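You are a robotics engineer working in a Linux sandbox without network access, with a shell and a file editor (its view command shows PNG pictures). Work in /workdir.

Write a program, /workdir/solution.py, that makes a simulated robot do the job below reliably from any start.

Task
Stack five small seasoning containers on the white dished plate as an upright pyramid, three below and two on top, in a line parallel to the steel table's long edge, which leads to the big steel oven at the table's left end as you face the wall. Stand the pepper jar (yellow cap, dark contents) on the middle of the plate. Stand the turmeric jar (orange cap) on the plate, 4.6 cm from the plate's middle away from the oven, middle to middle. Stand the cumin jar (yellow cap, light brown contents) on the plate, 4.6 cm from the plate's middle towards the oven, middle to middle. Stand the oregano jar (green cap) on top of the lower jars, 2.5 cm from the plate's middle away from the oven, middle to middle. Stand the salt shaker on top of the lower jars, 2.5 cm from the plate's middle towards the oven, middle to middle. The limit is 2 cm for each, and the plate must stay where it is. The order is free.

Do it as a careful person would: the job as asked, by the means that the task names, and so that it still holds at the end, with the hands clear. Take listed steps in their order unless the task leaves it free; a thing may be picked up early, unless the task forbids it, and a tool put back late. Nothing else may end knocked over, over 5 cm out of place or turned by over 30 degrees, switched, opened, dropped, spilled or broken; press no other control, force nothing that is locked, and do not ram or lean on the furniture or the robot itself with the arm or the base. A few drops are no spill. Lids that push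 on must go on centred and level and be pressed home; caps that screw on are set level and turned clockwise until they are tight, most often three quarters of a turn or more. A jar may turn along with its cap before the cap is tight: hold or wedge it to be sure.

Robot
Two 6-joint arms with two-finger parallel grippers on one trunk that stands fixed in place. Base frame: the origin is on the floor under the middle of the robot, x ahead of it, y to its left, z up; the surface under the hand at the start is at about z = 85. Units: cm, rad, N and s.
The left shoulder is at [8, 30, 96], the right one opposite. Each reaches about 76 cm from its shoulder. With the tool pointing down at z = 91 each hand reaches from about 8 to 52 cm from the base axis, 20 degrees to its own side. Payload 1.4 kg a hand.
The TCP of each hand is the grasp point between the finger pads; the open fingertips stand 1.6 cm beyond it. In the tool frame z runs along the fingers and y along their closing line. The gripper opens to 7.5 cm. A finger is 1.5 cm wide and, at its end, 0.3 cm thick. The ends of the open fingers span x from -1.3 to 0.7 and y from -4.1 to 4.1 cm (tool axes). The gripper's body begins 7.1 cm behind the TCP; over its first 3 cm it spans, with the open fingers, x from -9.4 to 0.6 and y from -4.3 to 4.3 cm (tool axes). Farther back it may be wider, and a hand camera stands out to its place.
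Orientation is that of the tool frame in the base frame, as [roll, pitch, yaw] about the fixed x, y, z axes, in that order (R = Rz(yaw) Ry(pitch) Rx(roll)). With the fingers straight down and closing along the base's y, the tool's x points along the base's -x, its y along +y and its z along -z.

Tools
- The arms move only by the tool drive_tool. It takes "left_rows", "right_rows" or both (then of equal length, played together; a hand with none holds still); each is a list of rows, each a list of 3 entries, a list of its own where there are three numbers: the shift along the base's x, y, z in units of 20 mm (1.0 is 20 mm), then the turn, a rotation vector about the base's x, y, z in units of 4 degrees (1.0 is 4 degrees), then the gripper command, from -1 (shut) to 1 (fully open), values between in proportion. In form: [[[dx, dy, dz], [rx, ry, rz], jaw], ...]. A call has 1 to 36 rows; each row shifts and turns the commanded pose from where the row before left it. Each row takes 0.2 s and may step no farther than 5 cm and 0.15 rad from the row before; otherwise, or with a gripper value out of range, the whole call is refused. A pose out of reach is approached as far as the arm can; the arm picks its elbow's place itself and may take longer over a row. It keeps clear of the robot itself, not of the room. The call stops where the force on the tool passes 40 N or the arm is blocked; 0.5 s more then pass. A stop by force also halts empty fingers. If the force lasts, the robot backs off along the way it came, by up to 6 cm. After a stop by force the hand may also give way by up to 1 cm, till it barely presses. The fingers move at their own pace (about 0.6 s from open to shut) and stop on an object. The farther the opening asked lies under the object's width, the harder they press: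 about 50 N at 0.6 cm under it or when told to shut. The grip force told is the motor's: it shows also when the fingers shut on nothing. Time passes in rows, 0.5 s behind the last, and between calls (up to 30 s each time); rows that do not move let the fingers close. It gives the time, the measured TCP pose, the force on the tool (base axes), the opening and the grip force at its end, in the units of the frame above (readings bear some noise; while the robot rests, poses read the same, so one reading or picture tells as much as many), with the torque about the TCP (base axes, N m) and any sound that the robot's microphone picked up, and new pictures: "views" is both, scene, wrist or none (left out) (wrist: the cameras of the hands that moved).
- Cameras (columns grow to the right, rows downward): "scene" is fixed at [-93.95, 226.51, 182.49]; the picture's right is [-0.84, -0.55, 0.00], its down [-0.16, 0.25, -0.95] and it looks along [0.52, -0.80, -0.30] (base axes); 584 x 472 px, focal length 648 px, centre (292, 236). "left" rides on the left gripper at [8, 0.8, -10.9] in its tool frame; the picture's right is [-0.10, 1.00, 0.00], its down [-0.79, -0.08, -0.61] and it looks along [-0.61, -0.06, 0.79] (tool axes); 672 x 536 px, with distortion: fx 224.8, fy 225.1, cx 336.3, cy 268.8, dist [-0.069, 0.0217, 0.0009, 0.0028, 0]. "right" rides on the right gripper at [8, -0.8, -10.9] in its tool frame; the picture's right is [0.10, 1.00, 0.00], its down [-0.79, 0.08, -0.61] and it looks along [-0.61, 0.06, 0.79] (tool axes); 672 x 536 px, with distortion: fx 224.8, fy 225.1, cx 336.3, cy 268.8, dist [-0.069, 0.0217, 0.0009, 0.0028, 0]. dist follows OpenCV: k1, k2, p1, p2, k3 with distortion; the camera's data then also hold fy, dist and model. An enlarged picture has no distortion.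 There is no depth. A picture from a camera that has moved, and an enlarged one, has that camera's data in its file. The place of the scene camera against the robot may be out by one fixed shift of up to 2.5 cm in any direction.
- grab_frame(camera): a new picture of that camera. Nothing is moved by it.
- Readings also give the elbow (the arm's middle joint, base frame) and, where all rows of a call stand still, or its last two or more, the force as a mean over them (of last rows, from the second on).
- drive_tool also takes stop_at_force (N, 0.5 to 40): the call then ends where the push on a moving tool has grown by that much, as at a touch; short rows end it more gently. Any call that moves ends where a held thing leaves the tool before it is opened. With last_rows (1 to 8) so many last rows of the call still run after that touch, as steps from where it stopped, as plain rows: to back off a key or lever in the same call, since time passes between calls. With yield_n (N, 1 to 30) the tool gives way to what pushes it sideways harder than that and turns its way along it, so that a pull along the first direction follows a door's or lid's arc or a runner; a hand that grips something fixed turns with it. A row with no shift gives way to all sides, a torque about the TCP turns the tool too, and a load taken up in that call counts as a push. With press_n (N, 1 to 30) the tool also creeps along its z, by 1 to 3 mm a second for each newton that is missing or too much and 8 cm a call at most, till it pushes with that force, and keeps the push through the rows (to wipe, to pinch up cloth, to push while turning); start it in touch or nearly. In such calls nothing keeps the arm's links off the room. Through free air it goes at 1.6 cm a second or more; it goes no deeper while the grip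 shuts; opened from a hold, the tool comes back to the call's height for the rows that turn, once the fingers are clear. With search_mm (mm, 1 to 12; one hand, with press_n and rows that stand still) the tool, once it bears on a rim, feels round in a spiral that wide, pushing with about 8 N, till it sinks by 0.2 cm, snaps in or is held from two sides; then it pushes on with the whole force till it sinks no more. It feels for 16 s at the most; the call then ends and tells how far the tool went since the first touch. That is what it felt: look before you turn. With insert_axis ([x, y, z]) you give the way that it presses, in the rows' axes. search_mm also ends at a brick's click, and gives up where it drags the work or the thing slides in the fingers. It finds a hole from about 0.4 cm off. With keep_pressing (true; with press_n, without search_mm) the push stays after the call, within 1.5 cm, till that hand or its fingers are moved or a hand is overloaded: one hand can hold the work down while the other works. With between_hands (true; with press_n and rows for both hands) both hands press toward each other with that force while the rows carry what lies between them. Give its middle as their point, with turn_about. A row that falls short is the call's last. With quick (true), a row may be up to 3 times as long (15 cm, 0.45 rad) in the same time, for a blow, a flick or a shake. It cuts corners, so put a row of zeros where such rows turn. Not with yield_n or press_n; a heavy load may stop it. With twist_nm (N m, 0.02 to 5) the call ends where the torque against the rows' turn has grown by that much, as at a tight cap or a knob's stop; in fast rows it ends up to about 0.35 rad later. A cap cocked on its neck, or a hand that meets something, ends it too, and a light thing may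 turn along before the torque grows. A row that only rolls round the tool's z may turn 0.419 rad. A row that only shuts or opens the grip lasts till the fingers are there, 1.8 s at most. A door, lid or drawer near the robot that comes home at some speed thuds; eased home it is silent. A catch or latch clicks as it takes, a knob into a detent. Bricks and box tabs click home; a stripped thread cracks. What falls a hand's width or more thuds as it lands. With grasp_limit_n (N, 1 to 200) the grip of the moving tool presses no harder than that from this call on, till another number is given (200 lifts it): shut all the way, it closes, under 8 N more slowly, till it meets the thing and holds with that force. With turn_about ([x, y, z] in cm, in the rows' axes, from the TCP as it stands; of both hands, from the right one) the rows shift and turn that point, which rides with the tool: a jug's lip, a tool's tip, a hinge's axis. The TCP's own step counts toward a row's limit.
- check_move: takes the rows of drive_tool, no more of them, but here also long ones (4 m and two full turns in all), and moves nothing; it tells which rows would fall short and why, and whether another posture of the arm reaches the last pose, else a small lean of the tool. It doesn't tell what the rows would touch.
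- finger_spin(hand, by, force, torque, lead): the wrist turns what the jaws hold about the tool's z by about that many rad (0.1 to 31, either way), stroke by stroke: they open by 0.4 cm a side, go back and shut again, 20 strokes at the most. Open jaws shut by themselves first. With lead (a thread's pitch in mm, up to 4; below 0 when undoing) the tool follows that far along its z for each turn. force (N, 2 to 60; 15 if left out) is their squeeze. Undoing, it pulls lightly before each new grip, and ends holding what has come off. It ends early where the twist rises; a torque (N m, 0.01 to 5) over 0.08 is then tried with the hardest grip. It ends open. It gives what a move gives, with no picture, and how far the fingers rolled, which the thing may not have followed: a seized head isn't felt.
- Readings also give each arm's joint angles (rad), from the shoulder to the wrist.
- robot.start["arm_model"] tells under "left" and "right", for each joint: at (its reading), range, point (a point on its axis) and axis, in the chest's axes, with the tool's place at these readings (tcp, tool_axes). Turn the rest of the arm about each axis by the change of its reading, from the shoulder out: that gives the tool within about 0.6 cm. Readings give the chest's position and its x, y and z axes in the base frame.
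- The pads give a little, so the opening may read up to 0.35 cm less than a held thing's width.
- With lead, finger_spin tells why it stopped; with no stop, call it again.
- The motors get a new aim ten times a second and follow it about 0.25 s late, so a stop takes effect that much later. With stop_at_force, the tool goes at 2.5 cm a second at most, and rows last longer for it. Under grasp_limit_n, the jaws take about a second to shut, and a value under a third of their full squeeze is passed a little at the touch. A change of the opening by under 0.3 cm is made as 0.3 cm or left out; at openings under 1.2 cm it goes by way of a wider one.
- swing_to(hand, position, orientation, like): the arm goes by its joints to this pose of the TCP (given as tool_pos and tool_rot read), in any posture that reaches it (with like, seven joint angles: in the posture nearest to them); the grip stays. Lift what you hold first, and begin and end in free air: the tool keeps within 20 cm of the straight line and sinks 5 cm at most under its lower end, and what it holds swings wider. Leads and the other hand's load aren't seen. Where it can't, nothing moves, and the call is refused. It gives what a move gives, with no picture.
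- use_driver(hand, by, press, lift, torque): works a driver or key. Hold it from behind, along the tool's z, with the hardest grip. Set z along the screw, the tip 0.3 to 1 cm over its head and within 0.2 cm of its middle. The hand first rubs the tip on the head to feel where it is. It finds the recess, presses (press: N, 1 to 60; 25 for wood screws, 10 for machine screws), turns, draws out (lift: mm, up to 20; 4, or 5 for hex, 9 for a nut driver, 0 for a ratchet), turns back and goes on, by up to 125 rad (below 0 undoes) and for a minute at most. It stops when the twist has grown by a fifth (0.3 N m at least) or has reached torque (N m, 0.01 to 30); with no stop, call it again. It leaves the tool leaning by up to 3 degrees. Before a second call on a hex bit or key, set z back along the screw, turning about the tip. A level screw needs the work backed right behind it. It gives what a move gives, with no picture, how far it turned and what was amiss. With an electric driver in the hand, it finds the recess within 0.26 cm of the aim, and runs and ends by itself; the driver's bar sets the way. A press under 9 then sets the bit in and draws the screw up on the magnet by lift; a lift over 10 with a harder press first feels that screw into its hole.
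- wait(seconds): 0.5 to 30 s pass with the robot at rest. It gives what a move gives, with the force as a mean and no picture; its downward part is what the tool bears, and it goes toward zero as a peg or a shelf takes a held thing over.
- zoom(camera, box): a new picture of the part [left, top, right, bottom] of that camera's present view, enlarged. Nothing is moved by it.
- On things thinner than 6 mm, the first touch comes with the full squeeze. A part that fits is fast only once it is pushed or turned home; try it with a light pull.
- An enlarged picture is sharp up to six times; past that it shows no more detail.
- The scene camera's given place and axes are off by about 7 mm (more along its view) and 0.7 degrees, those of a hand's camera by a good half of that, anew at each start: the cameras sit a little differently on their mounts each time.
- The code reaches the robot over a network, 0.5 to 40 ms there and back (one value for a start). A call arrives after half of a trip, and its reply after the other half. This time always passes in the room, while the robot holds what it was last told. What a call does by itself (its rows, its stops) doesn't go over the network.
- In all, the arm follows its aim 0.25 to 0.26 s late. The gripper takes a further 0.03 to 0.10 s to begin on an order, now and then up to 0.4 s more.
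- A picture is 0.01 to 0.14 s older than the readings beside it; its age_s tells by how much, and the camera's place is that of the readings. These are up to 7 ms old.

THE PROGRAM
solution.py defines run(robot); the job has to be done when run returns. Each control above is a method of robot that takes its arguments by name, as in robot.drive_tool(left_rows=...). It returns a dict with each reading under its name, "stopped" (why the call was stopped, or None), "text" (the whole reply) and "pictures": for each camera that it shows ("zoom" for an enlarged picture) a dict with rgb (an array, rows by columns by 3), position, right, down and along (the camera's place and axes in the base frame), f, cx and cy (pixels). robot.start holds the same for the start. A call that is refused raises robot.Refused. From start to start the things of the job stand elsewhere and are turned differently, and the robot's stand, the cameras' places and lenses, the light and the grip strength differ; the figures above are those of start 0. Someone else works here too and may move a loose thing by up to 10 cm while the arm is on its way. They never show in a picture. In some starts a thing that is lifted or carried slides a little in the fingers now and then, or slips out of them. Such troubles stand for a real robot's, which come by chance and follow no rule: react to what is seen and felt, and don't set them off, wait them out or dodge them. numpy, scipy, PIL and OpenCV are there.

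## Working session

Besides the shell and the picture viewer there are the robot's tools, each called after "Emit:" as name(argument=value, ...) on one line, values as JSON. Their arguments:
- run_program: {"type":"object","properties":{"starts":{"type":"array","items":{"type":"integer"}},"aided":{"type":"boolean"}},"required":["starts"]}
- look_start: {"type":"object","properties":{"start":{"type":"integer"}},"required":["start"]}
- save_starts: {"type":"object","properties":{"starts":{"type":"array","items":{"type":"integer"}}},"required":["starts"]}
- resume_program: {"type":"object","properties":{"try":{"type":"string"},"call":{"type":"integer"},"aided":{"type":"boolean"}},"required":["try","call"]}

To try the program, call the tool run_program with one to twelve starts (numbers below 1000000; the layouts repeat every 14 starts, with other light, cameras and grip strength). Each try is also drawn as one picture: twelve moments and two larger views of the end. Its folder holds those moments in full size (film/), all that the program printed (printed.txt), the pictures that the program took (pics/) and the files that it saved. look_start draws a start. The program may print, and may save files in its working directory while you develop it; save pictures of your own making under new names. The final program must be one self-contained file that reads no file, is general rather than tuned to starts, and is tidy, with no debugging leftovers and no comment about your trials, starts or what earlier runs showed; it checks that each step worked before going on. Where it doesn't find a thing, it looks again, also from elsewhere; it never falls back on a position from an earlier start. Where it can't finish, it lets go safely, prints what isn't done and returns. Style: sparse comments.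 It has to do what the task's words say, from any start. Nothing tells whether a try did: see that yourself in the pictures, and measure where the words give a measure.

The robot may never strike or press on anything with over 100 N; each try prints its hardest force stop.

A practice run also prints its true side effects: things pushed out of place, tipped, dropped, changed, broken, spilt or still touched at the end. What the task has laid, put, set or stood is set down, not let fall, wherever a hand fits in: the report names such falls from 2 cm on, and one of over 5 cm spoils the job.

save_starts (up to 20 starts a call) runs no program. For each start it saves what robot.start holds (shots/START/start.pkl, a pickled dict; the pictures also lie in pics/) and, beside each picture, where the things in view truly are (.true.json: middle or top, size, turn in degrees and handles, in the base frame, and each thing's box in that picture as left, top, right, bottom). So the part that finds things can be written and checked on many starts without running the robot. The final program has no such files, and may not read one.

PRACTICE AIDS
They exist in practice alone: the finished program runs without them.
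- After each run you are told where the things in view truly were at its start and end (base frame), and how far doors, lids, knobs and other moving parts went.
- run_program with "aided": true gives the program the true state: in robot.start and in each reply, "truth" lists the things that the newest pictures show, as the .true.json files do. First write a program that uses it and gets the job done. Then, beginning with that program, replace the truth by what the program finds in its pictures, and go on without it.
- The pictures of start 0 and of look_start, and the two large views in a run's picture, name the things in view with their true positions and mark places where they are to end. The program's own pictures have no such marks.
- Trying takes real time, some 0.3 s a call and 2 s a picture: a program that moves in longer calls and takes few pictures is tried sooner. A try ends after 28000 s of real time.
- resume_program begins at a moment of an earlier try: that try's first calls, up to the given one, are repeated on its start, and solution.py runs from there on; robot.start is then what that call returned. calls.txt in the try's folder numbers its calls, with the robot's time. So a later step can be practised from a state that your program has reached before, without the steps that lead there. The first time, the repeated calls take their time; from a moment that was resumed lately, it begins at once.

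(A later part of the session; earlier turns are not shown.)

```bash
cd /workdir && cat src/c_world.py
```

```text
class Arm:
    """One arm: its readings and its calibration.

    The calibration holds joint offsets, the hand's shift and turn, the stand's shift,
    and the play in joints and place that changes from move to move.
    """
    STEADY = np.r_[np.radians([1.0, 1.2, 1.0, 2.5, 2.0, 3.0]), [0.4] * 3, np.radians([0.5] * 3), [0.2] * 3]
    PLAY = np.r_[np.radians([0.22, 0.08, 0.1, 0.12, 0.15, 0.15]), [0.06] * 3]

    def __init__(self, world, hand, start):
        self.world, self.hand, self.side = world, hand, SIDE[hand]
        self.index = world.reserve(24)
        self.play = slice(self.index.start + 15, self.index.stop)
        self.note(start)
        self.opening = OPEN
        self.lead = np.zeros(6)
        self.pictured_at = self.read[0]
        picture = start['pictures'][hand]
        height, width = picture['rgb'].shape[:2]
        wrist = picture['rgb'][height - 60:height - 15, width // 2 - 15:width // 2 + 40].mean((0, 1))
        self.gains = np.float32(np.clip(wrist[1] / wrist, 0.88, 1.14))
        self.start_view = view = View(picture, self.gains)
        pos, rot = self.read
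        self.mount = (view.pos - pos) @ rot, rot.T @ view.rot
        self.camera_shift = np.zeros(3)

    def note(self, reply):
        hand = self.hand
        self.read = np.array(reply[hand + '_tool_pos']), Rotation.from_euler('xyz', reply[hand + '_tool_rot']).as_matrix()
        self.width = reply[hand + '_width']

    def view_of(self, picture):
        view = View(picture, self.gains)
        rot = view.rot @ self.mount[1].T
        self.read = view.pos - rot @ self.mount[0], rot
        view.arm, view.readings = self, [(arm.read, arm.width) for arm in self.world.arms]
        return view

    def errors(self):
        state = self.world.state[self.index]
        return state[:6] + state[15:21], state[6:9], turn(state[9:12]), state[12:15] + state[21:]

    def pose(self):
        """Where the tool truly is."""
        joints, shift, twist, stand = self.errors()
        pos, rot = forward(self.hand, inverse(self.hand, *self.read)[0] + joints)[:2]
        return pos + rot @ shift + stand, rot @ twist

    def stance(self):
        return stance_of(*self.pose())

    def joints_for(self, pos, rot):
        """The joint readings that bring the tool truly to a pose, and the reach left over."""
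        joints, shift, twist, stand = self.errors()
        rot = rot @ twist.T
        q, spare = inverse(self.hand, pos - rot @ shift - stand, rot)
        q = q - joints
        return q, np.minimum(spare, (UPPER_ARM + FOREARM) * (1 - np.cos(np.maximum(q[..., 2], 0) / 2)))

    def reading_for(self, pos, rot):
        return forward(self.hand, self.joints_for(pos, rot)[0])[:2]

    def twists(self):
        pos, rot, points, axes = forward(self.hand, inverse(self.hand, *self.read)[0] + self.errors()[0])
        joints = np.r_[np.cross(points, axes).T, np.transpose(axes)]
        slide = np.eye(6, 3)
        twists = np.zeros((6, len(self.world.state)))
        twists[:, self.index] = np.c_[joints, slide @ rot, np.r_[np.cross(pos, rot.T).T, rot], slide, joints, slide]
        return twists

    def aim(self, view):
        pos, rot = self.pose()
        view.pos, view.rot = pos + rot @ (self.mount[0] + self.camera_shift), rot @ self.mount[1]

    def camera(self):
        """The camera where it is now, for projecting only."""
        view = copy.copy(self.start_view)
        self.aim(view)
        return view

    def refresh_play(self):
        """The farther the arm has gone since it was last seen, the less of its play is known."""
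        keep = 0.9 * np.exp(-np.linalg.norm(self.read[0] - self.pictured_at) / 3.0)
        self.pictured_at = self.read[0]
        world = self.world
        world.state[self.play] *= keep
        world.cov[self.play] *= keep
        world.cov[:, self.play] *= keep
        world.cov[self.play, self.play] += np.diag(self.PLAY ** 2 * (1 - keep ** 2))

    def solids(self):
        """Convex clouds that cover the gripper: two fingers, its body, the wrist."""
        pos, rot = self.pose()
        heel = np.array([(x, y, -5.6) for x in (0.8, -9.3) for y in (0.0, 2.3)])
        clouds = [np.r_[finger_points(self.width, side), heel * [1, side, 1] + [0, side * self.width / 2, 0]]
                  for side in (-1, 1)]
        clouds.append(np.array(list(itertools.product((0.8, -9.4), (-4.5, 4.5), (-5.6, -9.0)))))
        clouds.append(rings([(3.1, -9.0), (3.1, -22.0)], CIRCLE[::6]) + [-4.3, 0, 0])
        return [pos + cloud @ rot.T for cloud in clouds]


class World:
    """The estimate of everything, and its update from pictures."""
    HAND_LABEL = 255

    def __init__(self, start):
        self.state = np.zeros(0)
        self.bloom = self.reserve(1)
        self.arms = [Arm(self, hand, start) for hand in SIDE]
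        self.pepper, self.cumin = Jar(self, 'pepper', 'yellow'), Jar(self, 'cumin', 'yellow')
        self.turmeric, self.oregano = Jar(self, 'turmeric', 'orange'), Jar(self, 'oregano', 'green')
        self.salt, self.plate = Shaker(self), Plate(self)
        self.timer = Thing(self, 'timer', 'red', TIMER_BODY, TIMER_CAP)
        self.containers = [self.pepper, self.cumin, self.turmeric, self.oregano, self.salt]
        self.things = self.containers + [self.timer, self.plate]
        self.cov = np.zeros((len(self.state),) * 2)
        for arm in self.arms:
            self.cov[arm.index, arm.index] = np.diag(np.r_[Arm.STEADY, Arm.PLAY] ** 2)
        heights = [arm.index.start + 14 for arm in self.arms]
        self.cov[np.ix_(heights, heights)] += 0.7 ** 2

    def reserve(self, count):
        self.state = np.r_[self.state, np.zeros(count)]
        return slice(len(self.state) - count, len(self.state))

    def forget(self, index, value):
        self.state[index] = value
        self.cov[index] = self.cov[:, index] = 0

    def other(self, arm):
        return self.arms[arm is self.arms[0]]

    def missing(self):
        """What the job needs and has not been seen where it should be, or has not been told apart."""
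        return [thing for thing in self.containers + [self.plate]
                if thing.missing or (thing.colour == 'yellow' and not thing.shades)]

    def load_of(self, arm):
        return next((thing for thing in self.containers if thing.holder is arm), None)

    def known(self):
        return [thing for thing in self.things if thing.known]

    def in_view(self, view):
        found = []
        for thing in self.known():
            foot, frame = thing.frame(view)
            points = foot + np.r_[thing.body, thing.cap] @ frame
            ahead = view.depth(points) > 2.0
            if (ahead.all() or thing is self.plate) and (view.inside(view.project(points)) & ahead).any():
                found.append(thing)
        return found

    def label(self, thing, part):
        return 2 * self.things.index(thing) + part + 1

    def draw(self, view, things):
        """A picture of which part of which thing should show where, and each label's distance."""
        shapes = []
        for thing in things:
            if thing is not self.plate:
                foot, frame = thing.frame(view)
                distance = np.linalg.norm(np.cross(foot - view.pos, frame[2])) if frame[2, 2] > 0.7 else \
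                    np.linalg.norm(foot + frame[2] * thing.height / 2 - view.pos)
                distance = 0.2 if thing.holder is view.arm else distance
                shapes.append((distance, self.label(thing, 0), foot + thing.body @ frame))
                shapes.append((distance - 0.01, self.label(thing, 1), foot + thing.cap @ frame))
        for arm in self.arms:
            for cloud in arm.solids():
                cloud = cloud[view.depth(cloud) > 0.5]
                if len(cloud) > 3:
                    distance = 0.5 if arm is view.arm else np.linalg.norm(cloud - view.pos, axis=1).min() - 1.0
                    shapes.append((distance, self.HAND_LABEL, cloud))
        labels = np.zeros(view.rgb.shape[:2], np.uint8)
        distances = np.full(labels.shape, 1e3, np.float32)
        for distance, label, cloud in sorted(shapes, key=lambda shape: -shape[0]):
            polygon = np.int32(view.polygon(cloud) * 4)
            cv2.fillConvexPoly(labels, polygon, label, shift=2)
            cv2.fillConvexPoly(distances, polygon, float(distance), shift=2)
        return labels, distances

    def slopes(self, view, thing, points, normals):
        """Derivatives by the state of the points' places in the picture along the normals."""
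        pixels = view.project(points)
        pull = np.stack([((view.project(points + 0.01 * step) - pixels) * normals).sum(1) for step in np.eye(3)], 1) / 0.01
        return np.c_[pull, np.cross(points, pull)] @ (thing.twists() - view.arm.twists())

    def solve(self, prior, slopes, errors, weights):
        """One Gauss-Newton step from the prior state; returns the covariance after it."""
        information = slopes.T @ (slopes * weights[:, None])
        cov = np.linalg.solve(np.eye(len(prior)) + self.cov @ information, self.cov)
        self.state = prior + cov @ slopes.T @ (weights * (errors + slopes @ (self.state - prior)))
        return (cov + cov.T) / 2

    def cap_spot(self, view, thing):
        """The cap's middle, its pixel and its area in the picture."""
        foot, frame = thing.frame(view)
        polygon = view.polygon(foot + thing.cap @ frame)
        moments = cv2.moments(polygon)
        area = max(moments['m00'], 1e-6)
        return foot + frame[2] * thing.cap_height, np.array([moments['m10'], moments['m01']]) / area, area

    def match_caps(self, view, things):
        """Pair each coloured cap with the nearest patch that its uncertainty allows."""
        options = []
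        for thing in things:
            if thing.colour:
                middle, pixel, area = self.cap_spot(view, thing)
                slopes = self.slopes(view, thing, np.array([middle, middle]), np.eye(2))
                spread = slopes @ self.cov @ slopes.T + np.eye(2) * (1.0 + 0.03 * area)
                for number, (centre, size) in enumerate(view.patches[thing.colour]):
                    miss = (centre - pixel) @ np.linalg.solve(spread, centre - pixel)
                    if miss < 14 and 0.15 < size / area < 3.0:
                        options.append((miss + 6 * np.log(size / area) ** 2, thing, number))
        pairs, taken = {}, set()
        for _, thing, number in sorted(options, key=lambda option: option[0]):
            if thing not in pairs and (thing.colour, number) not in taken:
                pairs[thing] = view.patches[thing.colour][number]
                taken.add((thing.colour, number))
        return pairs

    def fit_caps(self, view, prior, pairs):
        cov = self.cov
        for step in range(4 if pairs else 0):
            slopes, errors, weights = [], [], []
            for thing, (centre, size) in pairs.items():
                middle, pixel, area = self.cap_spot(view, thing)
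                noise = 1.0 + np.sqrt(area) * (0.05 + 0.5 * min(abs(1 - size / area), 1.0))
                slopes.append(self.slopes(view, thing, np.array([middle, middle]), np.eye(2)))
                errors.append(centre - pixel)
                weights.append(np.ones(2) / (noise ** 2 + (step > 0) * (errors[-1] @ errors[-1]) / 2))
            cov = self.solve(prior, *map(np.concatenate, (slopes, errors, weights)))
            view.arm.aim(view)
        return cov

    def find_edges(self, view, things, cov):
        """For each outline: its thing, part, slopes, offsets to the edges, noise, and which were found."""
        labels, distances = self.draw(view, things)
        found = []
        for thing in things:
            for points, normals, tint, error, part in thing.outlines(view):
                pixels = view.project(points)
                scale = view.focal[0] / np.maximum(view.depth(points), 1.0)
                margin = (1.5 + 0.1 * scale)[:, None] * normals
                inner, outer = view.pick(labels, pixels - margin), view.pick(labels, pixels + 1.5 * margin)
                own = self.label(thing, part)
                if thing is self.plate:
                    clear = (inner == 0) & (outer == 0)
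                else:
                    behind = view.pick(distances, pixels + 1.5 * margin) > view.pick(distances, pixels - margin) - 0.02
                    alike = [self.label(other, k) for other in things for k in (0, 1)
                             if other is not thing and tint in ('yellow', 'orange') and other.colour in ('yellow', 'orange')]
                    clear = (inner == own) & behind & ~np.isin(outer, alike + [own + 1] * (part == 0))
                clear &= view.inside(pixels, 5) & (view.depth(points) > 2.0)
                if clear.sum() < 3:
                    continue
                points, normals, pixels, scale = points[clear], normals[clear], pixels[clear], scale[clear]
                slopes = self.slopes(view, thing, points, normals)
                slopes[:, self.bloom] = bool(tint)
                doubt = np.sqrt(np.maximum(np.einsum('ij,jk,ik->i', slopes, cov, slopes), 0))
                noise = np.hypot(0.25, error * scale * (4 if thing is self.timer else 1))
                reach = np.clip(3 * np.hypot(doubt, noise), 2.0, np.maximum(0.9 * scale, 4.0))
                offsets, contrast = view.edges(pixels, normals, reach, tint)
                good = contrast > max(3.0 if tint else 5.0, 0.3 * np.percentile(contrast, 80) * bool(tint))
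                offsets = offsets - self.state[self.bloom] * bool(tint)
                found.append((thing, part, tint, slopes, offsets, noise, doubt, good))
        return found

    def fit_edges(self, view, prior, things, cov, rounds):
        for _ in range(rounds):
            found = self.find_edges(view, things, cov)
            if not found:
                return cov, found
            slopes, offsets, noise, doubt, good = (np.concatenate([row[k] for row in found]) for k in range(3, 8))
            # Neighbouring points of one outline err alike, so each outline counts as a few points.
            shared = np.concatenate([np.full(len(row[7]), max(row[7].sum() / 10, 1.0)) for row in found])
            start, errors, tolerance = self.state.copy(), offsets, np.hypot(noise, doubt)
            for _ in range(4):
                weights = good / (1 + (errors / (1.5 * tolerance)) ** 2) ** 2 / (noise ** 2 + 0.3 * (tolerance - noise) ** 2) / shared
                self.state = start
                cov = self.solve(prior, slopes, offsets, weights)
                errors = offsets - slopes @ (self.state - start)
                tolerance = noise + 0.5 * (tolerance - noise)
            view.arm.aim(view)
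        return cov, self.find_edges(view, things, cov)

    @staticmethod
    def judge(found):
        """For each thing that should show: the share of its main outline that does."""
        shares = {}
        for thing, part, tint, _, offsets, noise, _, good in found:
            if tint and (tint == thing.colour or not thing.colour) and len(good) >= 10:
                shares[thing] = np.mean(good & (abs(offsets) < 0.4 + 2.5 * noise))
        return shares

    def recall(self, view):
        """Take the arms to be where they were in this picture."""
        for arm, reading in zip(self.arms, view.readings):
            arm.read, arm.width = reading
        view.arm.aim(view)

    def align(self, views):
        """First fit: the caps' places and the arms' calibration, from the colour patches of all views."""
        capped = [thing for thing in self.things if thing.colour]
        for thing in capped:
            spots = [spot for view in views for spot in self.cap_feet(view, thing)]
            for foot, _ in sorted(spots, key=lambda spot: -spot[1]):
                if not any(other.colour == thing.colour and np.linalg.norm(other.foot - foot) < 12 for other in self.known()):
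                    thing.put(foot, spread=(8.0, 8.0, 0.02))
                    break
        prior, cov = self.state.copy(), self.cov
        for tolerance in (40, 30, 20, 14, 10, 7, 5, 4):
            rows = []
            for view in views:
                self.recall(view)
                for thing in self.in_view(view):
                    middle, pixel, area = self.cap_spot(view, thing)
                    errors = [centre - pixel for centre, size in view.patches[thing.colour] if 0.3 < size / area < 2.5]
                    if errors:
                        error = min(errors, key=np.linalg.norm)
                        weight = 1 / (4 + 0.01 * area) / (1 + error @ error / tolerance ** 2) ** 2
                        rows.append((self.slopes(view, thing, np.array([middle, middle]), np.eye(2)), error, [weight] * 2))
            if rows:
                cov = self.solve(prior, *map(np.concatenate, zip(*rows)))
        self.cov = 0.96 * cov + 0.04 * self.cov

    def observe(self, view):
        """Update from one picture. Returns how well each thing that should show was seen (0 to 1)."""
        self.recall(view)
        for arm in self.arms:
            arm.refresh_play()
        for thing in self.known():
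            thing.loosen((0.3, 0.1, 0.3) if thing.holder else (0.03, 0.03, 0.0), 2.5 if thing.holder else 0.0)
        self.forget(self.bloom, 0.0)
        self.cov[self.bloom, self.bloom] = 0.2 ** 2
        view.arm.aim(view)
        prior, things = self.state.copy(), self.in_view(view)
        doubted = {}
        while True:
            cov = self.fit_caps(view, prior, self.match_caps(view, things))
            cov, found = self.fit_edges(view, prior, things, cov, 4)
            shares = self.judge(found)
            failed = {thing: share for thing, share in shares.items() if share < 0.4}
            if not failed:
                break
            doubted.update(failed)
            things = [thing for thing in things if thing not in failed]
            self.state = prior.copy()
            view.arm.aim(view)
        self.cov = cov
        for thing in shares:
            thing.misses = 0
        for thing in doubted:
            thing.misses += 1
        labels = self.draw(view, things)[0]
        for jar in (self.pepper, self.cumin):
            if jar in shares:
                jar.note_contents(view, labels)
        return {**shares, **doubted}

    def name_yellow_jars(self):
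        """Of the two jars with yellow caps, the pepper has the darker contents."""
        if np.median(self.pepper.shades) > np.median(self.cumin.shades):
            self.pepper, self.cumin = self.cumin, self.pepper
            self.pepper.name, self.cumin.name = 'pepper', 'cumin'

    def cap_feet(self, view, thing):
        """Places on the table where a patch of the right colour and size could be its cap, with the patch's area."""
        self.recall(view)
        spots = []
        for centre, size in view.patches[thing.colour]:
            ray = view.rays(centre)[0]
            foot = view.pos + ray * (TABLE + thing.cap_height - view.pos[2]) / min(ray[2], -0.05) - UP * thing.cap_height
            if on_table(foot, 8.0) and 0.45 < size / cv2.contourArea(view.polygon(foot + thing.cap)) < 1.9:
                spots.append((foot, size))
        return spots

    def discover(self, view):
        """Stand missing capped things on unexplained patches of their colour."""
        added = []
        for thing in self.things:
            if not thing.colour or thing.holder or not thing.missing:
                continue
            for foot, _ in self.cap_feet(view, thing):
                pixel = view.project(foot + UP * thing.cap_height)
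                explained = [self.cap_spot(view, other) for other in self.in_view(view)
                             if other.colour == thing.colour and not other.missing]
                if all(np.linalg.norm(pixel - centre) > 1.1 * np.sqrt(area) for _, centre, area in explained):
                    thing.put(foot, spread=(3.0, 3.0, 0.02))
                    thing.shades = []
                    added.append(thing)
                    break
        return added

    def sweep(self, thing, views):
        """Search the table for a white thing. Returns the best foot and its score."""
        feet = np.stack(np.meshgrid(np.arange(32, 92, 0.5), np.arange(-75, 75, 0.5), [TABLE]), -1).reshape(-1, 3)
        total, seen = np.zeros(len(feet)), np.zeros(len(feet))
        groups = thing.probe_groups == np.unique(thing.probe_groups)[:, None]
        for view in views:
            self.recall(view)
            others = [other for other in self.in_view(view) if other is not thing]
            hidden = cv2.dilate(self.draw(view, others)[0], np.ones((3, 3), np.uint8)) > 0
            white = np.log(view.soft.min(2) + 15)
            frames = frame_facing(UP, view.pos - feet)
            inner, outer = (view.project(feet[:, None] + probe @ frames) for probe in (thing.probe_in, thing.probe_out))
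            clear = view.inside(inner) & view.inside(outer) & ~view.pick(hidden, inner) & ~view.pick(hidden, outer)
            step = np.clip(view.pick(white, inner) - view.pick(white, outer), -0.2, 0.5) * 2
            counts = clear @ groups.T.astype(float)
            means = np.where(counts > 0, (step * clear) @ groups.T / np.maximum(counts, 1), 1.0)
            weight = clear.mean(1) ** 2
            total += weight * (means.min(1) + (step * clear).sum(1) / np.maximum(clear.sum(1), 1)) / 2
            seen += weight
        score = total / (seen + 0.5)
        for other in self.known():
            if other is not thing and not other.misses and self.plate not in (other, thing):
                score[np.linalg.norm(feet - other.foot, axis=1) < other.radius + thing.radius - 0.7] = 0
        return feet[score.argmax()], score.max()


def on_table(foot, slack=0.0):
    return 32 - slack < foot[0] < 92 + slack and abs(foot[1]) < 75 + slack
```

```bash
cd /workdir && cat src/d_planner.py src/e_job.py
```

```text
PITCHES = np.arange(35.0, 77.0, 4.0)
HEADINGS = np.arange(-90.0, 91.0, 6.0)
HOVER = TABLE + 17.5
CAMERA = np.array([8.7, 0.0, -11.8])


def hand_balls(side, width):
    """Balls that cover the gripper: tool x, y, z, radius, and the room that each should have."""
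    z = np.array([1.7, 1.1, 0.5, -0.2, -1.0, -1.8, -2.6, -3.5, -4.5, -5.6])
    half = np.interp(z, [-5.6, -4.2, -2.3, -1.25, 0.2, 1.8], [2.3, 1.9, 1.1, 0.7, 0.47, 0.25]) / 2
    back = np.interp(z, [-5.6, -3.0, 1.7], [-7.5, -4.5, -0.45])
    room = np.interp(z, [-5.6, 0.0], [1.2, 0.5])
    balls = [np.c_[(0.75 - half) * (1 - k) + (back + half) * k, finger * (width / 2 + half), z, half, room]
             for finger in (-1, 1) for k in (0, 0.5, 1)]
    balls.append([(x, y, -8.4, 1.9, 1.5) for x in (-0.9, -4.4, -7.9) for y in (-2.8, 0, 2.8)])
    balls.append([(x, 0, -12.2, 1.0, 1.5) for x in (0, 2, 4, 6)] + [(*CAMERA + [0, 0.8 * side, 0], 2.0, 1.2)])
    balls.append([(-4.3, 0, z, 3.5, 1.5) for z in (-12.0, -16.7)])
    return np.concatenate(balls)


def link_balls(hand, q):
    elbow, knuckle, wrist = forward(hand, q)[2][2:5]
    centres = [(knuckle + wrist) / 2] + [knuckle + k * (elbow - knuckle) for k in (0, 0.25, 0.5, 0.75, 1)]
    return np.stack(centres, -2), np.tile([4.0, 1.5], (len(centres), 1))


def load_balls(thing):
    foot, axis = thing.local()
    frame = frame_facing(axis, np.array([0.0, 1.0, 0.0]))
    radius = thing.radius
    rim = rings([(radius - 0.3, 0.3)], CIRCLE[::4])
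    core = np.outer(np.linspace(radius, thing.height - radius + 0.5, 5), UP)
    sizes = np.r_[[0.3] * len(rim), [radius] * len(core)]
    return np.c_[foot + np.r_[rim, core] @ frame, sizes, np.ones(len(sizes))]


def shifted(stance, up=0.0, back=0.0, along_y=0.0):
    stance = np.array(stance, float)
    heading = np.radians(stance[..., 4])
    stance[..., 0] -= back * np.cos(heading)
    stance[..., 1] += along_y - back * np.sin(heading)
    stance[..., 2] += up
    return stance


def gripping(thing, foot, pitch, heading):
    """The stance that holds an upright thing by its cap."""
    x, y, z = foot + UP * thing.grip_height
    return shifted(np.stack(np.broadcast_arrays(x, y, z, pitch, heading), -1), back=0.3)


def standing(thing, goal, heading):
    """The stance that holds a held thing upright with its foot on the goal."""
    foot, axis = thing.local()
    stance = np.stack(np.broadcast_arrays(*goal, np.degrees(np.arctan2(-axis[0], -axis[2])), heading), -1)
    stance[..., :3] -= pose_of(stance)[1] @ foot
    return stance


def hovering(stance):
    """A stance behind and above, with the fingers and the camera over all jars on the table."""
    camera_drop = -pose_of(stance)[1][..., 2, :] @ CAMERA
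    height = np.maximum(HOVER, HOVER - 3.3 + camera_drop)
    return shifted(stance, up=np.maximum(height - stance[..., 2], 5.0), back=6.0)


def effort(start, end):
    """Length of a move in cm, with turns counted in."""
    return max(np.linalg.norm(end[:3] - start[:3]), np.linalg.norm(end[3:] - start[3:]) / 1.6)


class Planner:
    def __init__(self, world):
        self.world = world

    def posts(self, arm, skip=(), floor=TABLE):
        """Upright cylinders (x, y, radius, bottom, top) that cover what an arm must keep off."""
        posts = [(50.0, 0.0, 500.0, 0.0, floor), (0.0, 0.0, 16.0, 0.0, 150.0)]
        for thing in self.world.known():
            if not thing.holder and thing not in skip:
                posts += thing.posts()
        if arm:
            other = self.world.other(arm)
            pos, rot = other.pose()
            balls = hand_balls(other.side, OPEN)[[0, 30, 64, 73, 75]]
            for x, y, z in np.r_[pos + balls[:, :3] @ rot.T, link_balls(other.hand, other.joints_for(pos, rot)[0])[0]]:
                posts.append((x, y, 7.5, z - 7.5, z + 7.5))
        return np.array(posts)

    @staticmethod
    def ease(arm, stances):
        """How far stances are from the arm's limits: 1 is comfortable, 0 is at the limit."""
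        q, spare = arm.joints_for(*pose_of(stances))
        margin = np.minimum(q - JOINT_LOW, JOINT_HIGH - q)
        return np.minimum((spare - 0.3) / 2.5, (margin[..., [0, 1, 3, 4, 5]].min(-1) - 0.03) / 0.25)

    @staticmethod
    def room(arm, stances, width, posts, load=None, least=0.0):
        """For each stance, the smallest ratio of a gap to the gap wanted there."""
        pos, rot = pose_of(stances)
        balls = hand_balls(arm.side, width)
        if load:
            balls = np.r_[balls, load_balls(load)]
        links, link_sizes = link_balls(arm.hand, arm.joints_for(pos, rot)[0])
        centres = np.concatenate([pos[:, None] + balls[:, :3] @ rot.transpose(0, 2, 1), links], 1)
        radius, wanted = np.r_[balls[:, 3:], link_sizes].T
        ratios = np.full(centres.shape[:2], np.inf)
        for x, y, post_radius, bottom, top in posts:
            out = np.hypot(centres[..., 0] - x, centres[..., 1] - y) - post_radius
            over = np.maximum(centres[..., 2] - top, bottom - centres[..., 2])
            gaps = np.where((out > 0) & (over > 0), np.hypot(out, over), np.maximum(out, over)) - radius
            ratios = np.minimum(ratios, gaps / np.where(top <= TABLE + PLATE_RIM[1] + 0.2, wanted, np.maximum(wanted, least)))
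        return ratios.min(1)

    def rate(self, arm, thing, stances, extra):
        """For stances at a thing: how safely the hand, opened by `extra`, comes to it and leaves it."""
        flat = stances.reshape(-1, 5)
        above, hover = shifted(flat, up=3.5), hovering(flat)
        ease = np.min([self.ease(arm, stage) for stage in (flat, above, hover)], 0)
        rating, fit = np.full(len(flat), -9.0), ease > 0
        if fit.any():
            posts, width = self.posts(arm, [thing]), thing.grip_width + extra
            room = np.min([self.room(arm, stage[fit], width, posts) for stage in (flat, above, (above + hover) / 2)], 0)
            rating[fit] = np.minimum(room, 1 + 0.2 * np.minimum(room - 1, 2)) + 0.5 * (np.minimum(ease[fit], 1) - 1)
        straight = np.degrees(np.arctan2(flat[:, 1] - 30 * arm.side, flat[:, 0] - 6))
        return (rating - 0.001 * abs(flat[:, 4] - straight) - 0.002 * abs(straight)).reshape(stances.shape[:-1])

    def transfer(self, thing, goal):
        """The best way to bring a thing to a goal: its rating, the arm and the stance to pick it."""
        grid = np.meshgrid(PITCHES, HEADINGS, indexing='ij')
        picks, places = gripping(thing, thing.foot, *grid), gripping(thing, goal, *grid)
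        options = []
        for arm in self.world.arms:
            pick, place = self.rate(arm, thing, picks, 2.4), self.rate(arm, thing, places, 0.9).max(1, keepdims=True)
            worst = np.minimum(pick, place)
            score = worst + 0.3 * (pick + place) - 0.0003 * (grid[0] - 50) ** 2
            best = np.unravel_index(score.argmax(), score.shape)
            options.append((score[best], worst[best], arm, picks[best]))
        return max(options, key=lambda option: option[0])[1:]

    def delivery(self, thing, goal):
        """The rating and the heading of the best way to stand a held thing on a goal."""
        rating = self.rate(thing.holder, thing, standing(thing, goal, HEADINGS), 0.9)
        best = np.argmax(rating - 0.0005 * abs(HEADINGS - thing.holder.stance()[4]))
        return rating[best], HEADINGS[best]

    def widest(self, arm, stance, thing, extras):
        """The widest opening that keeps the fingers off the neighbours."""
        posts = self.posts(arm, [thing])
        stances = np.array([stance, shifted(stance, up=1.5)])
        fitting = [extra for extra in extras if self.room(arm, stances, thing.grip_width + extra, posts).min() > 0.5 + 0.2 * extra]
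        return min(thing.grip_width + max(fitting, default=min(extras)), OPEN)

    def route(self, arm, end, load=None):
        """Stances that lead the hand clear to `end`; a load is kept low, an empty hand above all jars."""
        start = arm.stance()
        posts = self.posts(arm, floor=TABLE if load else TABLE + JAR_CAP[-1][1])
        width = arm.width if load else OPEN
        ends = np.array([start, end])
        needed = min(1.0, self.room(arm, ends, width, posts, load, 2.0).min() - 0.08)
        easy = min(0.1, self.ease(arm, ends).min() - 0.05)
        across = np.r_[unit(np.cross(UP, end[:3] - start[:3])), 0, 0]
        paths = []
        for rise, out, short, bend in itertools.product((0, 1.5, 4, 10, 15, 22), (0, 7), (0, 7, 11, 15), (0, -7, 7, -14, 14, -22, 22)):
            level = min(start[2], end[2]) + rise
            first = shifted(start, up=max(level - start[2], 0), back=out)
            middle = (first + end) / 2 + bend * across
            middle[2] = first[2] if load else max(middle[2], level)
            source = middle if bend else first
            last = end + (source - end) * min(short / (np.linalg.norm((source - end)[:2]) + 1e-6), 1.0)
            last[2] = max(level, end[2])
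            turns = [first] + [middle] * bool(bend) + [np.r_[last[:2], first[2], last[3:]]] * bool(load) + [last]
            path = np.array([start, *turns, end])
            lengths = np.array([effort(*leg) for leg in zip(path, path[1:])])
            heights = (path[1:, 2] + path[:-1, 2]) / 2 - path[:, 2].min()
            paths.append((lengths @ (1 + 0.12 * heights * bool(load)), lengths, path))
        best = None
        for _, lengths, path in sorted(paths, key=lambda entry: entry[0]):
            way = np.r_[0, np.cumsum(lengths)]
            at = np.union1d(np.arange(0, way[-1], 1.5), way)
            stances = np.transpose([np.interp(at, way, column) for column in path.T])
            if self.ease(arm, stances).min() < easy:
                continue
            room = self.room(arm, stances, width, posts, load, 2.0).min()
            if not best or room > best[0]:
                best = room, path[1:]
            if room >= needed:
                break
        if not best or best[0] < min(needed, 0.4):
            raise Trouble(f'no clear way for the {arm.hand} arm')
        return best[1]


PARK = (36, 38, 111, 56, -30)
LOOKOUTS = [(35, 36, 112, 40, 5), (42, 18, 113, 47, -8), PARK, (52, 28, 112, 44, -5),
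            (30, 24, 108, 26, -10), (42, 46, 110, 48, 15), (46, 16, 112, 48, -35)]
# For each container: its place along y from the plate's middle, and what it stands on.
PYRAMID = {'pepper': (0.0, ()), 'turmeric': (-4.6, ()), 'cumin': (4.6, ()),
           'salt': (2.5, ('pepper', 'cumin')), 'oregano': (-2.5, ('pepper', 'turmeric'))}
GRIP_FORCE = 30
FAST, CARRY, SLOW = 3.0, 1.3, 0.8


def mirrored(stance, arm):
    return np.array(stance, float) * [1, arm.side, 1, 1, arm.side]


class Job:
    def __init__(self, robot):
        self.robot = robot
        self.world = World(robot.start)
        self.planner = Planner(self.world)

    def drive(self, arm, shifts, turns, **options):
        jaw = 2 * arm.opening / OPEN - 1
        rows = [[list(shift / 2), list(np.degrees(twist) / 4), jaw] for shift, twist in zip(shifts, turns)]
        for first in range(0, len(rows), 36):
            reply = self.robot.drive_tool(**{arm.hand + '_rows': rows[first:first + 36]}, **options)
            for each in self.world.arms:
                each.note(reply)
            load = self.world.load_of(arm)
            if load and arm.width < load.grip_width - 1.0:
                load.drop()
                raise Trouble(f'the {load.name} slipped out')
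            if reply['stopped']:
                raise Trouble(f"the {arm.hand} arm was stopped: {reply['stopped']}")

    def grip(self, arm, opening):
        arm.opening = opening
        self.drive(arm, np.zeros((2, 3)), np.zeros((2, 3)), grasp_limit_n=GRIP_FORCE)

    def move(self, arm, stance, pace):
        """Go straight to a stance, starting and ending gently; pace is the longest row in cm."""
        start = arm.stance()
        count = int(np.ceil(1.55 * effort(start, stance) / pace)) + 1
        share = (1 - np.cos(np.linspace(0, np.pi, count + 1)[:, None])) / 2
        q = arm.joints_for(*pose_of(start + share * (stance - start)))[0]
        q += (1 - share) * (inverse(arm.hand, *arm.read)[0] - q[0])
        # Friction holds each joint back, so its aim leads the way it is going.
        lead = arm.lead
        for row, step in enumerate(np.diff(q, axis=0), 1):
            arm.lead = np.clip(arm.lead + 2.5 * step, -JOINT_LAG, JOINT_LAG)
            q[row] += arm.lead - lead
        pos, rot = forward(arm.hand, q)[:2]
        self.drive(arm, np.diff(pos, axis=0), turn_between(rot[:-1], rot[1:]))

    def settle(self, arm, stance, tolerance=0.12):
        """The joints stop short of their aim, so move again until the readings agree."""
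        for _ in range(6):
            miss = arm.stance() - stance
            if np.linalg.norm(miss[:3]) < tolerance and abs(miss[3]) < 1.0:
                break
            self.move(arm, stance, SLOW)

    def travel(self, arm, stance):
        if effort(arm.stance(), stance) < 1.5:
            return
        load = self.world.load_of(arm)
        for corner in self.planner.route(arm, stance, load):
            if effort(arm.stance(), corner) > 1.0:
                self.move(arm, corner, CARRY if load else FAST)

    def picture(self, arm):
        return arm.view_of(self.robot.grab_frame(camera=arm.hand)['pictures'][arm.hand])

    def look(self, arm, view=None):
        """Update the estimate from this arm's camera. Returns the things that were seen."""
        view = view or self.picture(arm)
        shares = self.world.observe(view)
        if self.world.discover(view):
            shares = self.world.observe(view)
        return {thing for thing in shares if not thing.misses}

    def watch(self, arm, point):
        """Like look, with an enlarged picture around a point."""
        view = arm.camera()
        pixel = view.project(point)
        if view.depth(point) < 5 or not view.inside(pixel, 20):
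            return set()
        half = np.clip(15 * view.focal[0] / view.depth(point), 48, 150) * np.array([1.2, 1.0])
        pixel = np.clip(pixel, half, view.size - half)
        box = [int(value) for value in np.r_[pixel - half, pixel + half]]
        view = arm.view_of(self.robot.zoom(camera=arm.hand, box=box)['pictures']['zoom'])
        return {thing for thing in self.world.observe(view) if not thing.misses}

    def survey(self):
        """Raise the hands, find where their cameras sit, and make the first map."""
        world, views = self.world, []
        for arm in world.arms:
            fingers = [arm.start_view]
            for stance in (shifted(arm.stance(), up=11), mirrored(LOOKOUTS[0], arm)):
                self.move(arm, stance, FAST)
                fingers.append(self.picture(arm))
            arm.camera_shift = find_camera_shift(fingers, arm.mount)
            views.append(fingers[-1])
        for lookout in LOOKOUTS[1:3]:
            for arm in world.arms:
                self.move(arm, mirrored(lookout, arm), FAST)
                views.append(self.picture(arm))
        world.align(views)
        for view in views:
            self.look(view.arm, view)
        self.find_white(views)

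    def find_white(self, views):
        """Search these views for the plate and the salt, if they are missing."""
        found = False
        for thing in (self.world.plate, self.world.salt):
            if thing.missing:
                foot, score = self.world.sweep(thing, views)
                if score > 0.3:
                    thing.put(foot, spread=(0.7, 0.7, 0.02))
                    thing.misses, found = 1, True
        for view in views * found:
            self.world.observe(view)

    def search(self):
        """Look from one place after another until nothing is missing."""
        world, views = self.world, []
        for lookout in LOOKOUTS:
            if not world.missing():
                break
            for arm in world.arms:
                self.travel(arm, mirrored(lookout, arm))
                views.append(self.picture(arm))
                self.look(arm, views[-1])
            self.find_white(views)
        if world.missing():
            raise Trouble('not found: ' + ', '.join(thing.name for thing in world.missing()))
        world.name_yellow_jars()

    def goal(self, thing):
        """Where a container's foot belongs, with a little air to its neighbours."""
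        world = self.world
        along, supports = PYRAMID[thing.name]
        if supports:
            tops = [foot + axis * JAR_CAP[-1][1] for foot, axis in (getattr(world, name).pose() for name in supports)]
            return np.array([np.mean(tops, 0)[0], tops[0][1] + along + 0.1 * np.sign(along), max(top[2] for top in tops)])
        middle = world.pepper.foot if along else world.plate.foot
        return np.array([middle[0], middle[1] + along + 0.2 * np.sign(along), TABLE + PLATE_FLOOR])

    def in_place(self, thing):
        along, supports = PYRAMID[thing.name]
        foot, axis = thing.pose()
        miss = foot - self.world.plate.foot - [0, along, PLATE_FLOOR + JAR_CAP[-1][1] * bool(supports)]
        return not thing.missing and np.linalg.norm(miss[:2]) < 1.4 and abs(miss[2]) < 0.8 and angle_between(axis, UP) < 10

    def pick(self, arm, thing, stance):
        """Take a standing thing by its cap. False if it is no longer where it was."""
        planned = thing.foot
        self.travel(self.world.other(arm), mirrored(PARK, self.world.other(arm)))
        self.travel(arm, hovering(stance))
        thing.loosen((0.5, 0.5, 0.0))
        if thing not in self.look(arm) or np.linalg.norm(thing.foot - planned) > 2.0:
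            return False
        stance = gripping(thing, thing.foot, *stance[3:])
        self.grip(arm, self.planner.widest(arm, stance, thing, (1.6, 2.4, 3.2)))
        for height, tolerance in ((3.5, 0.3), (0.0, 0.12)):
            self.settle(arm, shifted(gripping(thing, thing.foot, *stance[3:]), up=height), tolerance)
            thing.loosen((0.2, 0.2, 0.0))
            if thing not in self.look(arm) or np.linalg.norm(thing.foot - planned) > 2.5:
                return False
        self.settle(arm, gripping(thing, thing.foot, *stance[3:]))
        self.grip(arm, 0.0)
        if abs(arm.width - thing.grip_width) > 0.7:
            self.grip(arm, thing.grip_width + 1.6)
            thing.misses += 1
            return False
        thing.put(*thing.pose(), spread=0.2, tilt=2.0, holder=arm)
        self.move(arm, shifted(arm.stance(), up=2.2), SLOW)
        self.look(arm)
        return True

    def place(self, thing, goal_now, away):
        """Stand the held thing on goal_now(), coming in from the side `away` along y."""
        arm, observer = thing.holder, self.world.other(thing.holder)
        rating, heading = self.planner.delivery(thing, goal_now())

        def stance(up=0.0, aside=0.0):
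            return shifted(standing(thing, goal_now(), heading), up=up, along_y=aside * away)

        def check():
            seen = self.look(arm) | self.watch(observer, goal_now() + UP * 3)
            if thing not in seen:
                print(f'the {thing.name} is not seen in the hand')

        self.travel(arm, stance(2.8 if goal_now()[2] < TABLE + 2 else 1.8, 2.0))
        check()
        self.settle(arm, stance(1.2, 0.6), 0.3)
        for _ in range(3):
            check()
            correction = np.linalg.norm((arm.stance() - stance())[:2])
            self.settle(arm, stance(0.6))
            if correction < 0.25:
                break
        for _ in range(3):
            self.move(arm, stance(-0.2), SLOW / 2)
            check()
            if thing.foot[2] < goal_now()[2] + 0.15:
                break
        foot = np.r_[thing.foot[:2], goal_now()[2]]
        opening = self.planner.widest(arm, arm.stance(), thing, (0.9, 1.4, 2.0))
        thing.put(foot, spread=(0.25, 0.25, 0.1), tilt=1.5)
        self.grip(arm, opening)
        self.withdraw(arm)
        self.look(arm)
        self.watch(observer, foot + UP * 3)

    def withdraw(self, arm):
        start = arm.stance()
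        if start[2] < HOVER - 2 or self.planner.room(arm, start[None], OPEN, self.planner.posts(arm), least=1.8)[0] < 1:
            self.move(arm, shifted(start, up=3.5), SLOW)
            self.move(arm, hovering(start), FAST)
        self.grip(arm, OPEN)

    def work(self):
        world = self.world
        self.survey()
        for _ in range(8):
            self.search()
            todo = [getattr(world, name) for name in PYRAMID if not self.in_place(getattr(world, name))]
            for arm in world.arms:
                self.travel(arm, mirrored(PARK, arm))
            if not todo:
                return
            thing = todo[0]
            rating, arm, stance = self.planner.transfer(thing, self.goal(thing))
            try:
                if self.pick(arm, thing, stance):
                    self.place(thing, lambda: self.goal(thing), np.sign(PYRAMID[thing.name][0]))
                else:
                    self.withdraw(arm)
            except Trouble as trouble:
                print(trouble)
                self.grip(arm, OPEN)
                self.withdraw(arm)


def run(robot):
    Job(robot).work()
```

```bash
cd /workdir && cat dev/spy.py dev/dbg.py dev/build.sh && cat dev/layouts.py && cat dev/t13.py
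```

```text
# ---- practice only ----
import pickle, time, traceback, zlib
LOG = dict(calls=[], notes=[], obs=[])
def strip(reply):
    return {**reply, 'pictures': {k: {a: b for a, b in v.items() if a != 'rgb'} for k, v in reply.get('pictures', {}).items()}}
class Spy:
    def __init__(self, robot):
        self.r = robot; self.start = robot.start; self.Refused = robot.Refused; self.t = 0; self.count = 0
        LOG['start'] = strip(self.start)
    def __getattr__(self, name):
        def call(**kw):
            reply = getattr(self.r, name)(**kw)
            LOG['calls'].append((name, kw, strip(reply)))
            self.t = reply.get('time_s', self.t)
            for p in reply.get('pictures', {}).values():
                p['number'] = self.count; p['truth'] = reply.get('truth', []); self.count += 1
            return reply
        return call
def note(*a):
    LOG['notes'].append('[%d %.0fs] ' % (len(LOG['calls']), SPY.t) + ' '.join(str(x) for x in a))
def short(x):
    if isinstance(x, (Thing,)): return x.name
    if isinstance(x, Arm): return x.hand
    if isinstance(x, (np.ndarray, np.floating, float)): return np.array2string(np.asarray(x), precision=2, suppress_small=True, separator=' ', max_line_width=999).replace('\n', '')
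    if isinstance(x, (tuple, list, set)): return '(' + ','.join(short(y) for y in x) + ')'
    if isinstance(x, dict): return '{' + ' '.join(short(k)[:3] + ':' + short(v) for k, v in x.items()) + '}'
    if isinstance(x, View): return 'view'
    return '' if callable(x) else str(x)
def trace(cls, name, before=False, after=True):
    if not hasattr(cls, name): return
    f = getattr(cls, name)
    def g(self, *a, **k):
        if before: note('>>', name, short(a))
        r = f(self, *a, **k)
        if after and not (name == 'discover' and not r): note('  ', name, short(a), '->', short(r))
        return r
    setattr(cls, name, g)
for n in ('survey', 'pick', 'place', 'withdraw', 'raise_up', 'set_aside', 'give_up'): trace(Job, n, True, n == 'pick')
for n in ('transfer', 'delivery', 'widest', 'route', 'free_spot'): trace(Planner, n)
for n in ('discover',): trace(World, n)
_sweep = World.sweep
def sweep(self, thing, views):
    r = _sweep(self, thing, views); note('   sweep', thing.name, len(views), short(r)); return r
World.sweep = sweep
_view_of = Arm.view_of
def view_of(self, picture):
    v = _view_of(self, picture); v.number = picture.get('number'); v.truth = picture.get('truth', []); return v
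Arm.view_of = view_of
_observe = World.observe
def observe(self, view, *a, **k):
    LOG['obs'].append(dict(number=view.number, hand=view.arm.hand, state=self.state.copy(), cov=self.cov.copy(), readings=view.readings, truth=view.truth,
        things=[(t.name, t.rest_axis, t.holder and t.holder.hand, t.known, t.misses) for t in self.things],
        arms=[(a.pictured_at, a.camera_shift) for a in self.arms]))
    r = _observe(self, view, *a, **k)
    errs = []
    for t in self.known():
        nm = {'salt': 'salt shaker', 'plate': 'side plate', 'timer': 'kitchen timer'}.get(t.name, 'spice jar')
        foot, axis = t.pose(); mid = foot + axis * {'salt shaker': 4.4, 'side plate': 1.0, 'kitchen timer': 1.7}.get(nm, 5.0)
        c = [(mid - x['centre'], x['tilt']) for x in view.truth if x['name'] == nm]
        if t in r:
            e = min(c, key=lambda e: np.linalg.norm(e[0])) if c else None
            errs.append('%s%s %.1f' % (t.name[:3], '*' if t.holder else '', r[t]) + (' %.1f,%.1f,%.1f' % tuple(e[0]) if e else '') + (' t%.0f/%s' % (angle_between(axis, UP), e and e[1]) if angle_between(axis, UP) > 0.7 or (e and e[1]) else ''))
    note('   obs', len(LOG['obs']) - 1, view.arm.hand[0], 'z' if not view.dist.any() else ' ', ' | '.join(errs))
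    if 'HOOK' in globals(): HOOK(self, view, r)
    return r
World.observe = observe
_drive = Job.drive
def drive(self, arm, *a, **k):
    try: return _drive(self, arm, *a, **k)
    finally:
        r = LOG['calls'][-1][2]
        note('      drive', arm.hand[0], len(a[0]), short(arm.stance()), 'w', arm.width, 'F', r[arm.hand + '_ft_force'], r['stopped'] or '', 'SOUND' if 'sound' in r['text'].lower() else '')
Job.drive = drive
_run = run
def run(robot):
    global SPY
    SPY = Spy(robot); t0 = time.process_time()
    try: _run(SPY)
    except Exception:
        note(traceback.format_exc()); print(traceback.format_exc()[-600:])
    note('cpu', time.process_time() - t0)
    if 'REPLAY' not in globals():
        open('notes.txt', 'w').write('\n'.join(LOG['notes']))
        pickle.dump(LOG, open('log.pkl', 'wb'))
import sys, pickle, json, time
sys.path.insert(0,'/workdir/dev')
from mont import mont
def load(parts='abc'):
    import glob
    g={}
    src=''.join(open(f).read() for f in sorted(glob.glob('/workdir/src/[%s]_*.py'%parts)))
    open('/tmp/_src.py','w').write(src)
    exec(compile(src,'/tmp/_src.py','exec'),g); return g
globals().update(load('abcdefg'))
np.set_printoptions(precision=2, suppress=True, linewidth=170)
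def truth_of(start):
    th = {}
    for c in ['scene', 'left', 'right']:
        for t in json.load(open(f'/workdir/shots/{start%14}/pics/000_{c}.true.json'))['things']:
            if 'centre' in t: th[(t['name'], tuple(t['centre']))] = t
    return list(th.values())
def overlay(W,view,k=2,crop=None,gamma=0.7):
    im=cv2.resize((255*np.clip(view.rgb/255,0,1)**gamma).astype(np.uint8),None,fx=k,fy=k,interpolation=cv2.INTER_CUBIC)
    for t in W.in_view(view):
        for pts,n,*_ in t.outlines(view):
            for u in view.project(pts): cv2.circle(im,tuple(np.int32(((u+.5)*k-.5)*4)),4,(255,0,255) if not t.misses else (0,255,255),-1,cv2.LINE_AA,2)
    if crop: im=im[crop[1]*k:crop[3]*k,crop[0]*k:crop[2]*k]
    return im
def err(W,truth):
    out=[]
    for t in W.things:
        if not t.known: out.append(t.name[:3]+' ?'); continue
        nm={'salt':'salt shaker','plate':'side plate','timer':'kitchen timer'}.get(t.name,'spice jar')
        c=[np.array(x['centre'][:2])-t.foot[:2] for x in truth if x['name']==nm]
        out.append(t.name[:3]+(' %5.2f %5.2f'%tuple(-min(c,key=np.linalg.norm)) if c else ' -'))
    return ' | '.join(out)
import glob, os
from PIL import Image
def pictures(run):
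    out=[]
    for f in sorted(glob.glob(run+'/pics/*.png')):
        n,cam=os.path.basename(f)[:-4].split('_')
        d=json.load(open(f[:-4]+'.json')); d['file']=f; out.append((int(n),cam,d))
    return out
def rgb(d): return {**d,'rgb':np.array(Image.open(d['file']).convert('RGB'))}
def start_of(s): return pickle.load(open(f'/workdir/shots/{s}/start.pkl','rb'))
def errl(W,s):
    from layouts import layout
    L=layout(s); out=[]
    for t in W.things:
        if not t.known: out.append(t.name[:3]+' ?'); continue
        c=[np.array(L[k])-t.foot[:2] for k in (('pepper','cumin') if t.colour=='yellow' else (t.name,)) if k in L]
        out.append(t.name[:3]+('!' if t.misses else ' ')+('%5.2f %5.2f'%tuple(-min(c,key=np.linalg.norm)) if c else ' -'))
    return ' | '.join(out)
class Run:
        s.path=path if path.startswith('/') else '/workdir/runs/'+path; s.log=pickle.load(open(s.path+'/log.pkl','rb')); P=pictures(s.path)
        s.start=dict(s.log['start']); s.start['pictures']={c:{**s.start['pictures'][c],'rgb':rgb(d)['rgb']} for n,c,d in P if n==0 and c in s.start['pictures']}
        s.files=[d['file'] for n,c,d in P if n>0]
        s.pics=[p for _,_,r in s.log['calls'] for p in r['pictures'].values()]
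    def picture(s,k): return {**s.pics[k],'rgb':np.array(Image.open(s.files[k]).convert('RGB'))}
    def at(s,i):
        o=s.log['obs'][i]; W=World(s.start); arms={a.hand:a for a in W.arms}
        n=min(len(W.state),len(o['state'])); W.state[:n]=o['state'][:n]; W.cov[:n,:n]=o['cov'][:n,:n]
        for t,(name,ax,h,k,m) in zip(W.things,o['things']):
            t.name,t.rest_axis,t.holder,t.known,t.misses=name,ax,arms.get(h),k,m; setattr(W,name,t)
        for a,(p,c) in zip(W.arms,o['arms']): a.pictured_at,a.camera_shift=p,c
        v=arms[o['hand']].view_of(s.picture(o['number'])); v.readings=o['readings']; v.truth=o['truth']; W.recall(v)
        return W,v
def brief(r): return ' '.join('%s %.2f'%(t.name[:3],x) for t,x in r.items())
#!/bin/bash
cd /workdir
cat src/[a-g]_*.py > solution.py
[ "$1" = final ] || cat dev/spy.py >> solution.py
python -m py_compile solution.py && wc -l solution.py
import json
def layout(s):
    T={}
    for k in (s%14,s%14+14,s%14+28):
        try:
            for c in ['scene','left','right']:
                for t in json.load(open(f'/workdir/shots/{k}/pics/000_{c}.true.json'))['things']:
                    if 'centre' in t: T[(t['name'],tuple(t['centre']))]=t
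        except FileNotFoundError: pass
    jars=[t['centre'][:2] for t in T.values() if t['name']=='spice jar']
    out=dict(zip(('pepper','turmeric','cumin','oregano'),jars))
    for t in T.values():
        k={'salt shaker':'salt','side plate':'plate','kitchen timer':'timer'}.get(t['name'])
        if k: out[k]=t['centre'][:2]
    return out
import sys; sys.path.insert(0,'/workdir/dev')
from dbg import *
from layouts import layout
for s in range(14):
    st=pickle.load(open(f'shots/{s}/start.pkl','rb')); W=World(st); P=Planner(W)
    for k,v in layout(s).items(): getattr(W,k).put(np.r_[v,85.])
    def setarm(a,stance): a.read=pose_of(stance)
    park=lambda a:mirrored(PARK,a)
    out=[]; t0=time.time()
    for name,dy,z in (('pepper',0,.62),('turmeric',-4.8,.62),('cumin',4.8,.62),('salt',2.55,10.92),('oregano',-2.55,10.92)):
        for a in W.arms: setarm(a,park(a))
        t=getattr(W,name); goal=W.plate.foot+[0,dy,z]
        r,a,g=P.transfer(t,goal); pitch,h1=g[3:]
        try:
            w1=P.widest(a,g,t,(1.6,2.4,3.2)); p1=P.route(a,hovering(g)); setarm(a,g); a.width=t.grip_width
            t.put(t.foot,holder=a); setarm(a,shifted(g,up=2)); h2=P.delivery(t,goal)[1]; e=standing(t,goal,h2)
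            p2=P.route(a,shifted(e,up=2.8 if z<2 else 1.8,along_y=2*np.sign(dy)*(z<2 or name=='oregano')),t)
            w2=P.widest(a,e,t,(0.9,1.4,2.0))
            out.append('%s %s %.2f p%d %d>%d w%.1f/%.1f z%s n%d'%(name[:3],a.hand[0],r,pitch,h1,h2,w1,w2,','.join('%.0f'%x for x in np.unique(np.round(p2[:,2]-85-t.grip_height))),len(p2)))
        except Trouble as x: out.append('%s %s %.2f %s'%(name[:3],a.hand[0],r,x))
        t.put(goal); a.width=7.5
    print(s,' | '.join(out),round(time.time()-t0,1))
```

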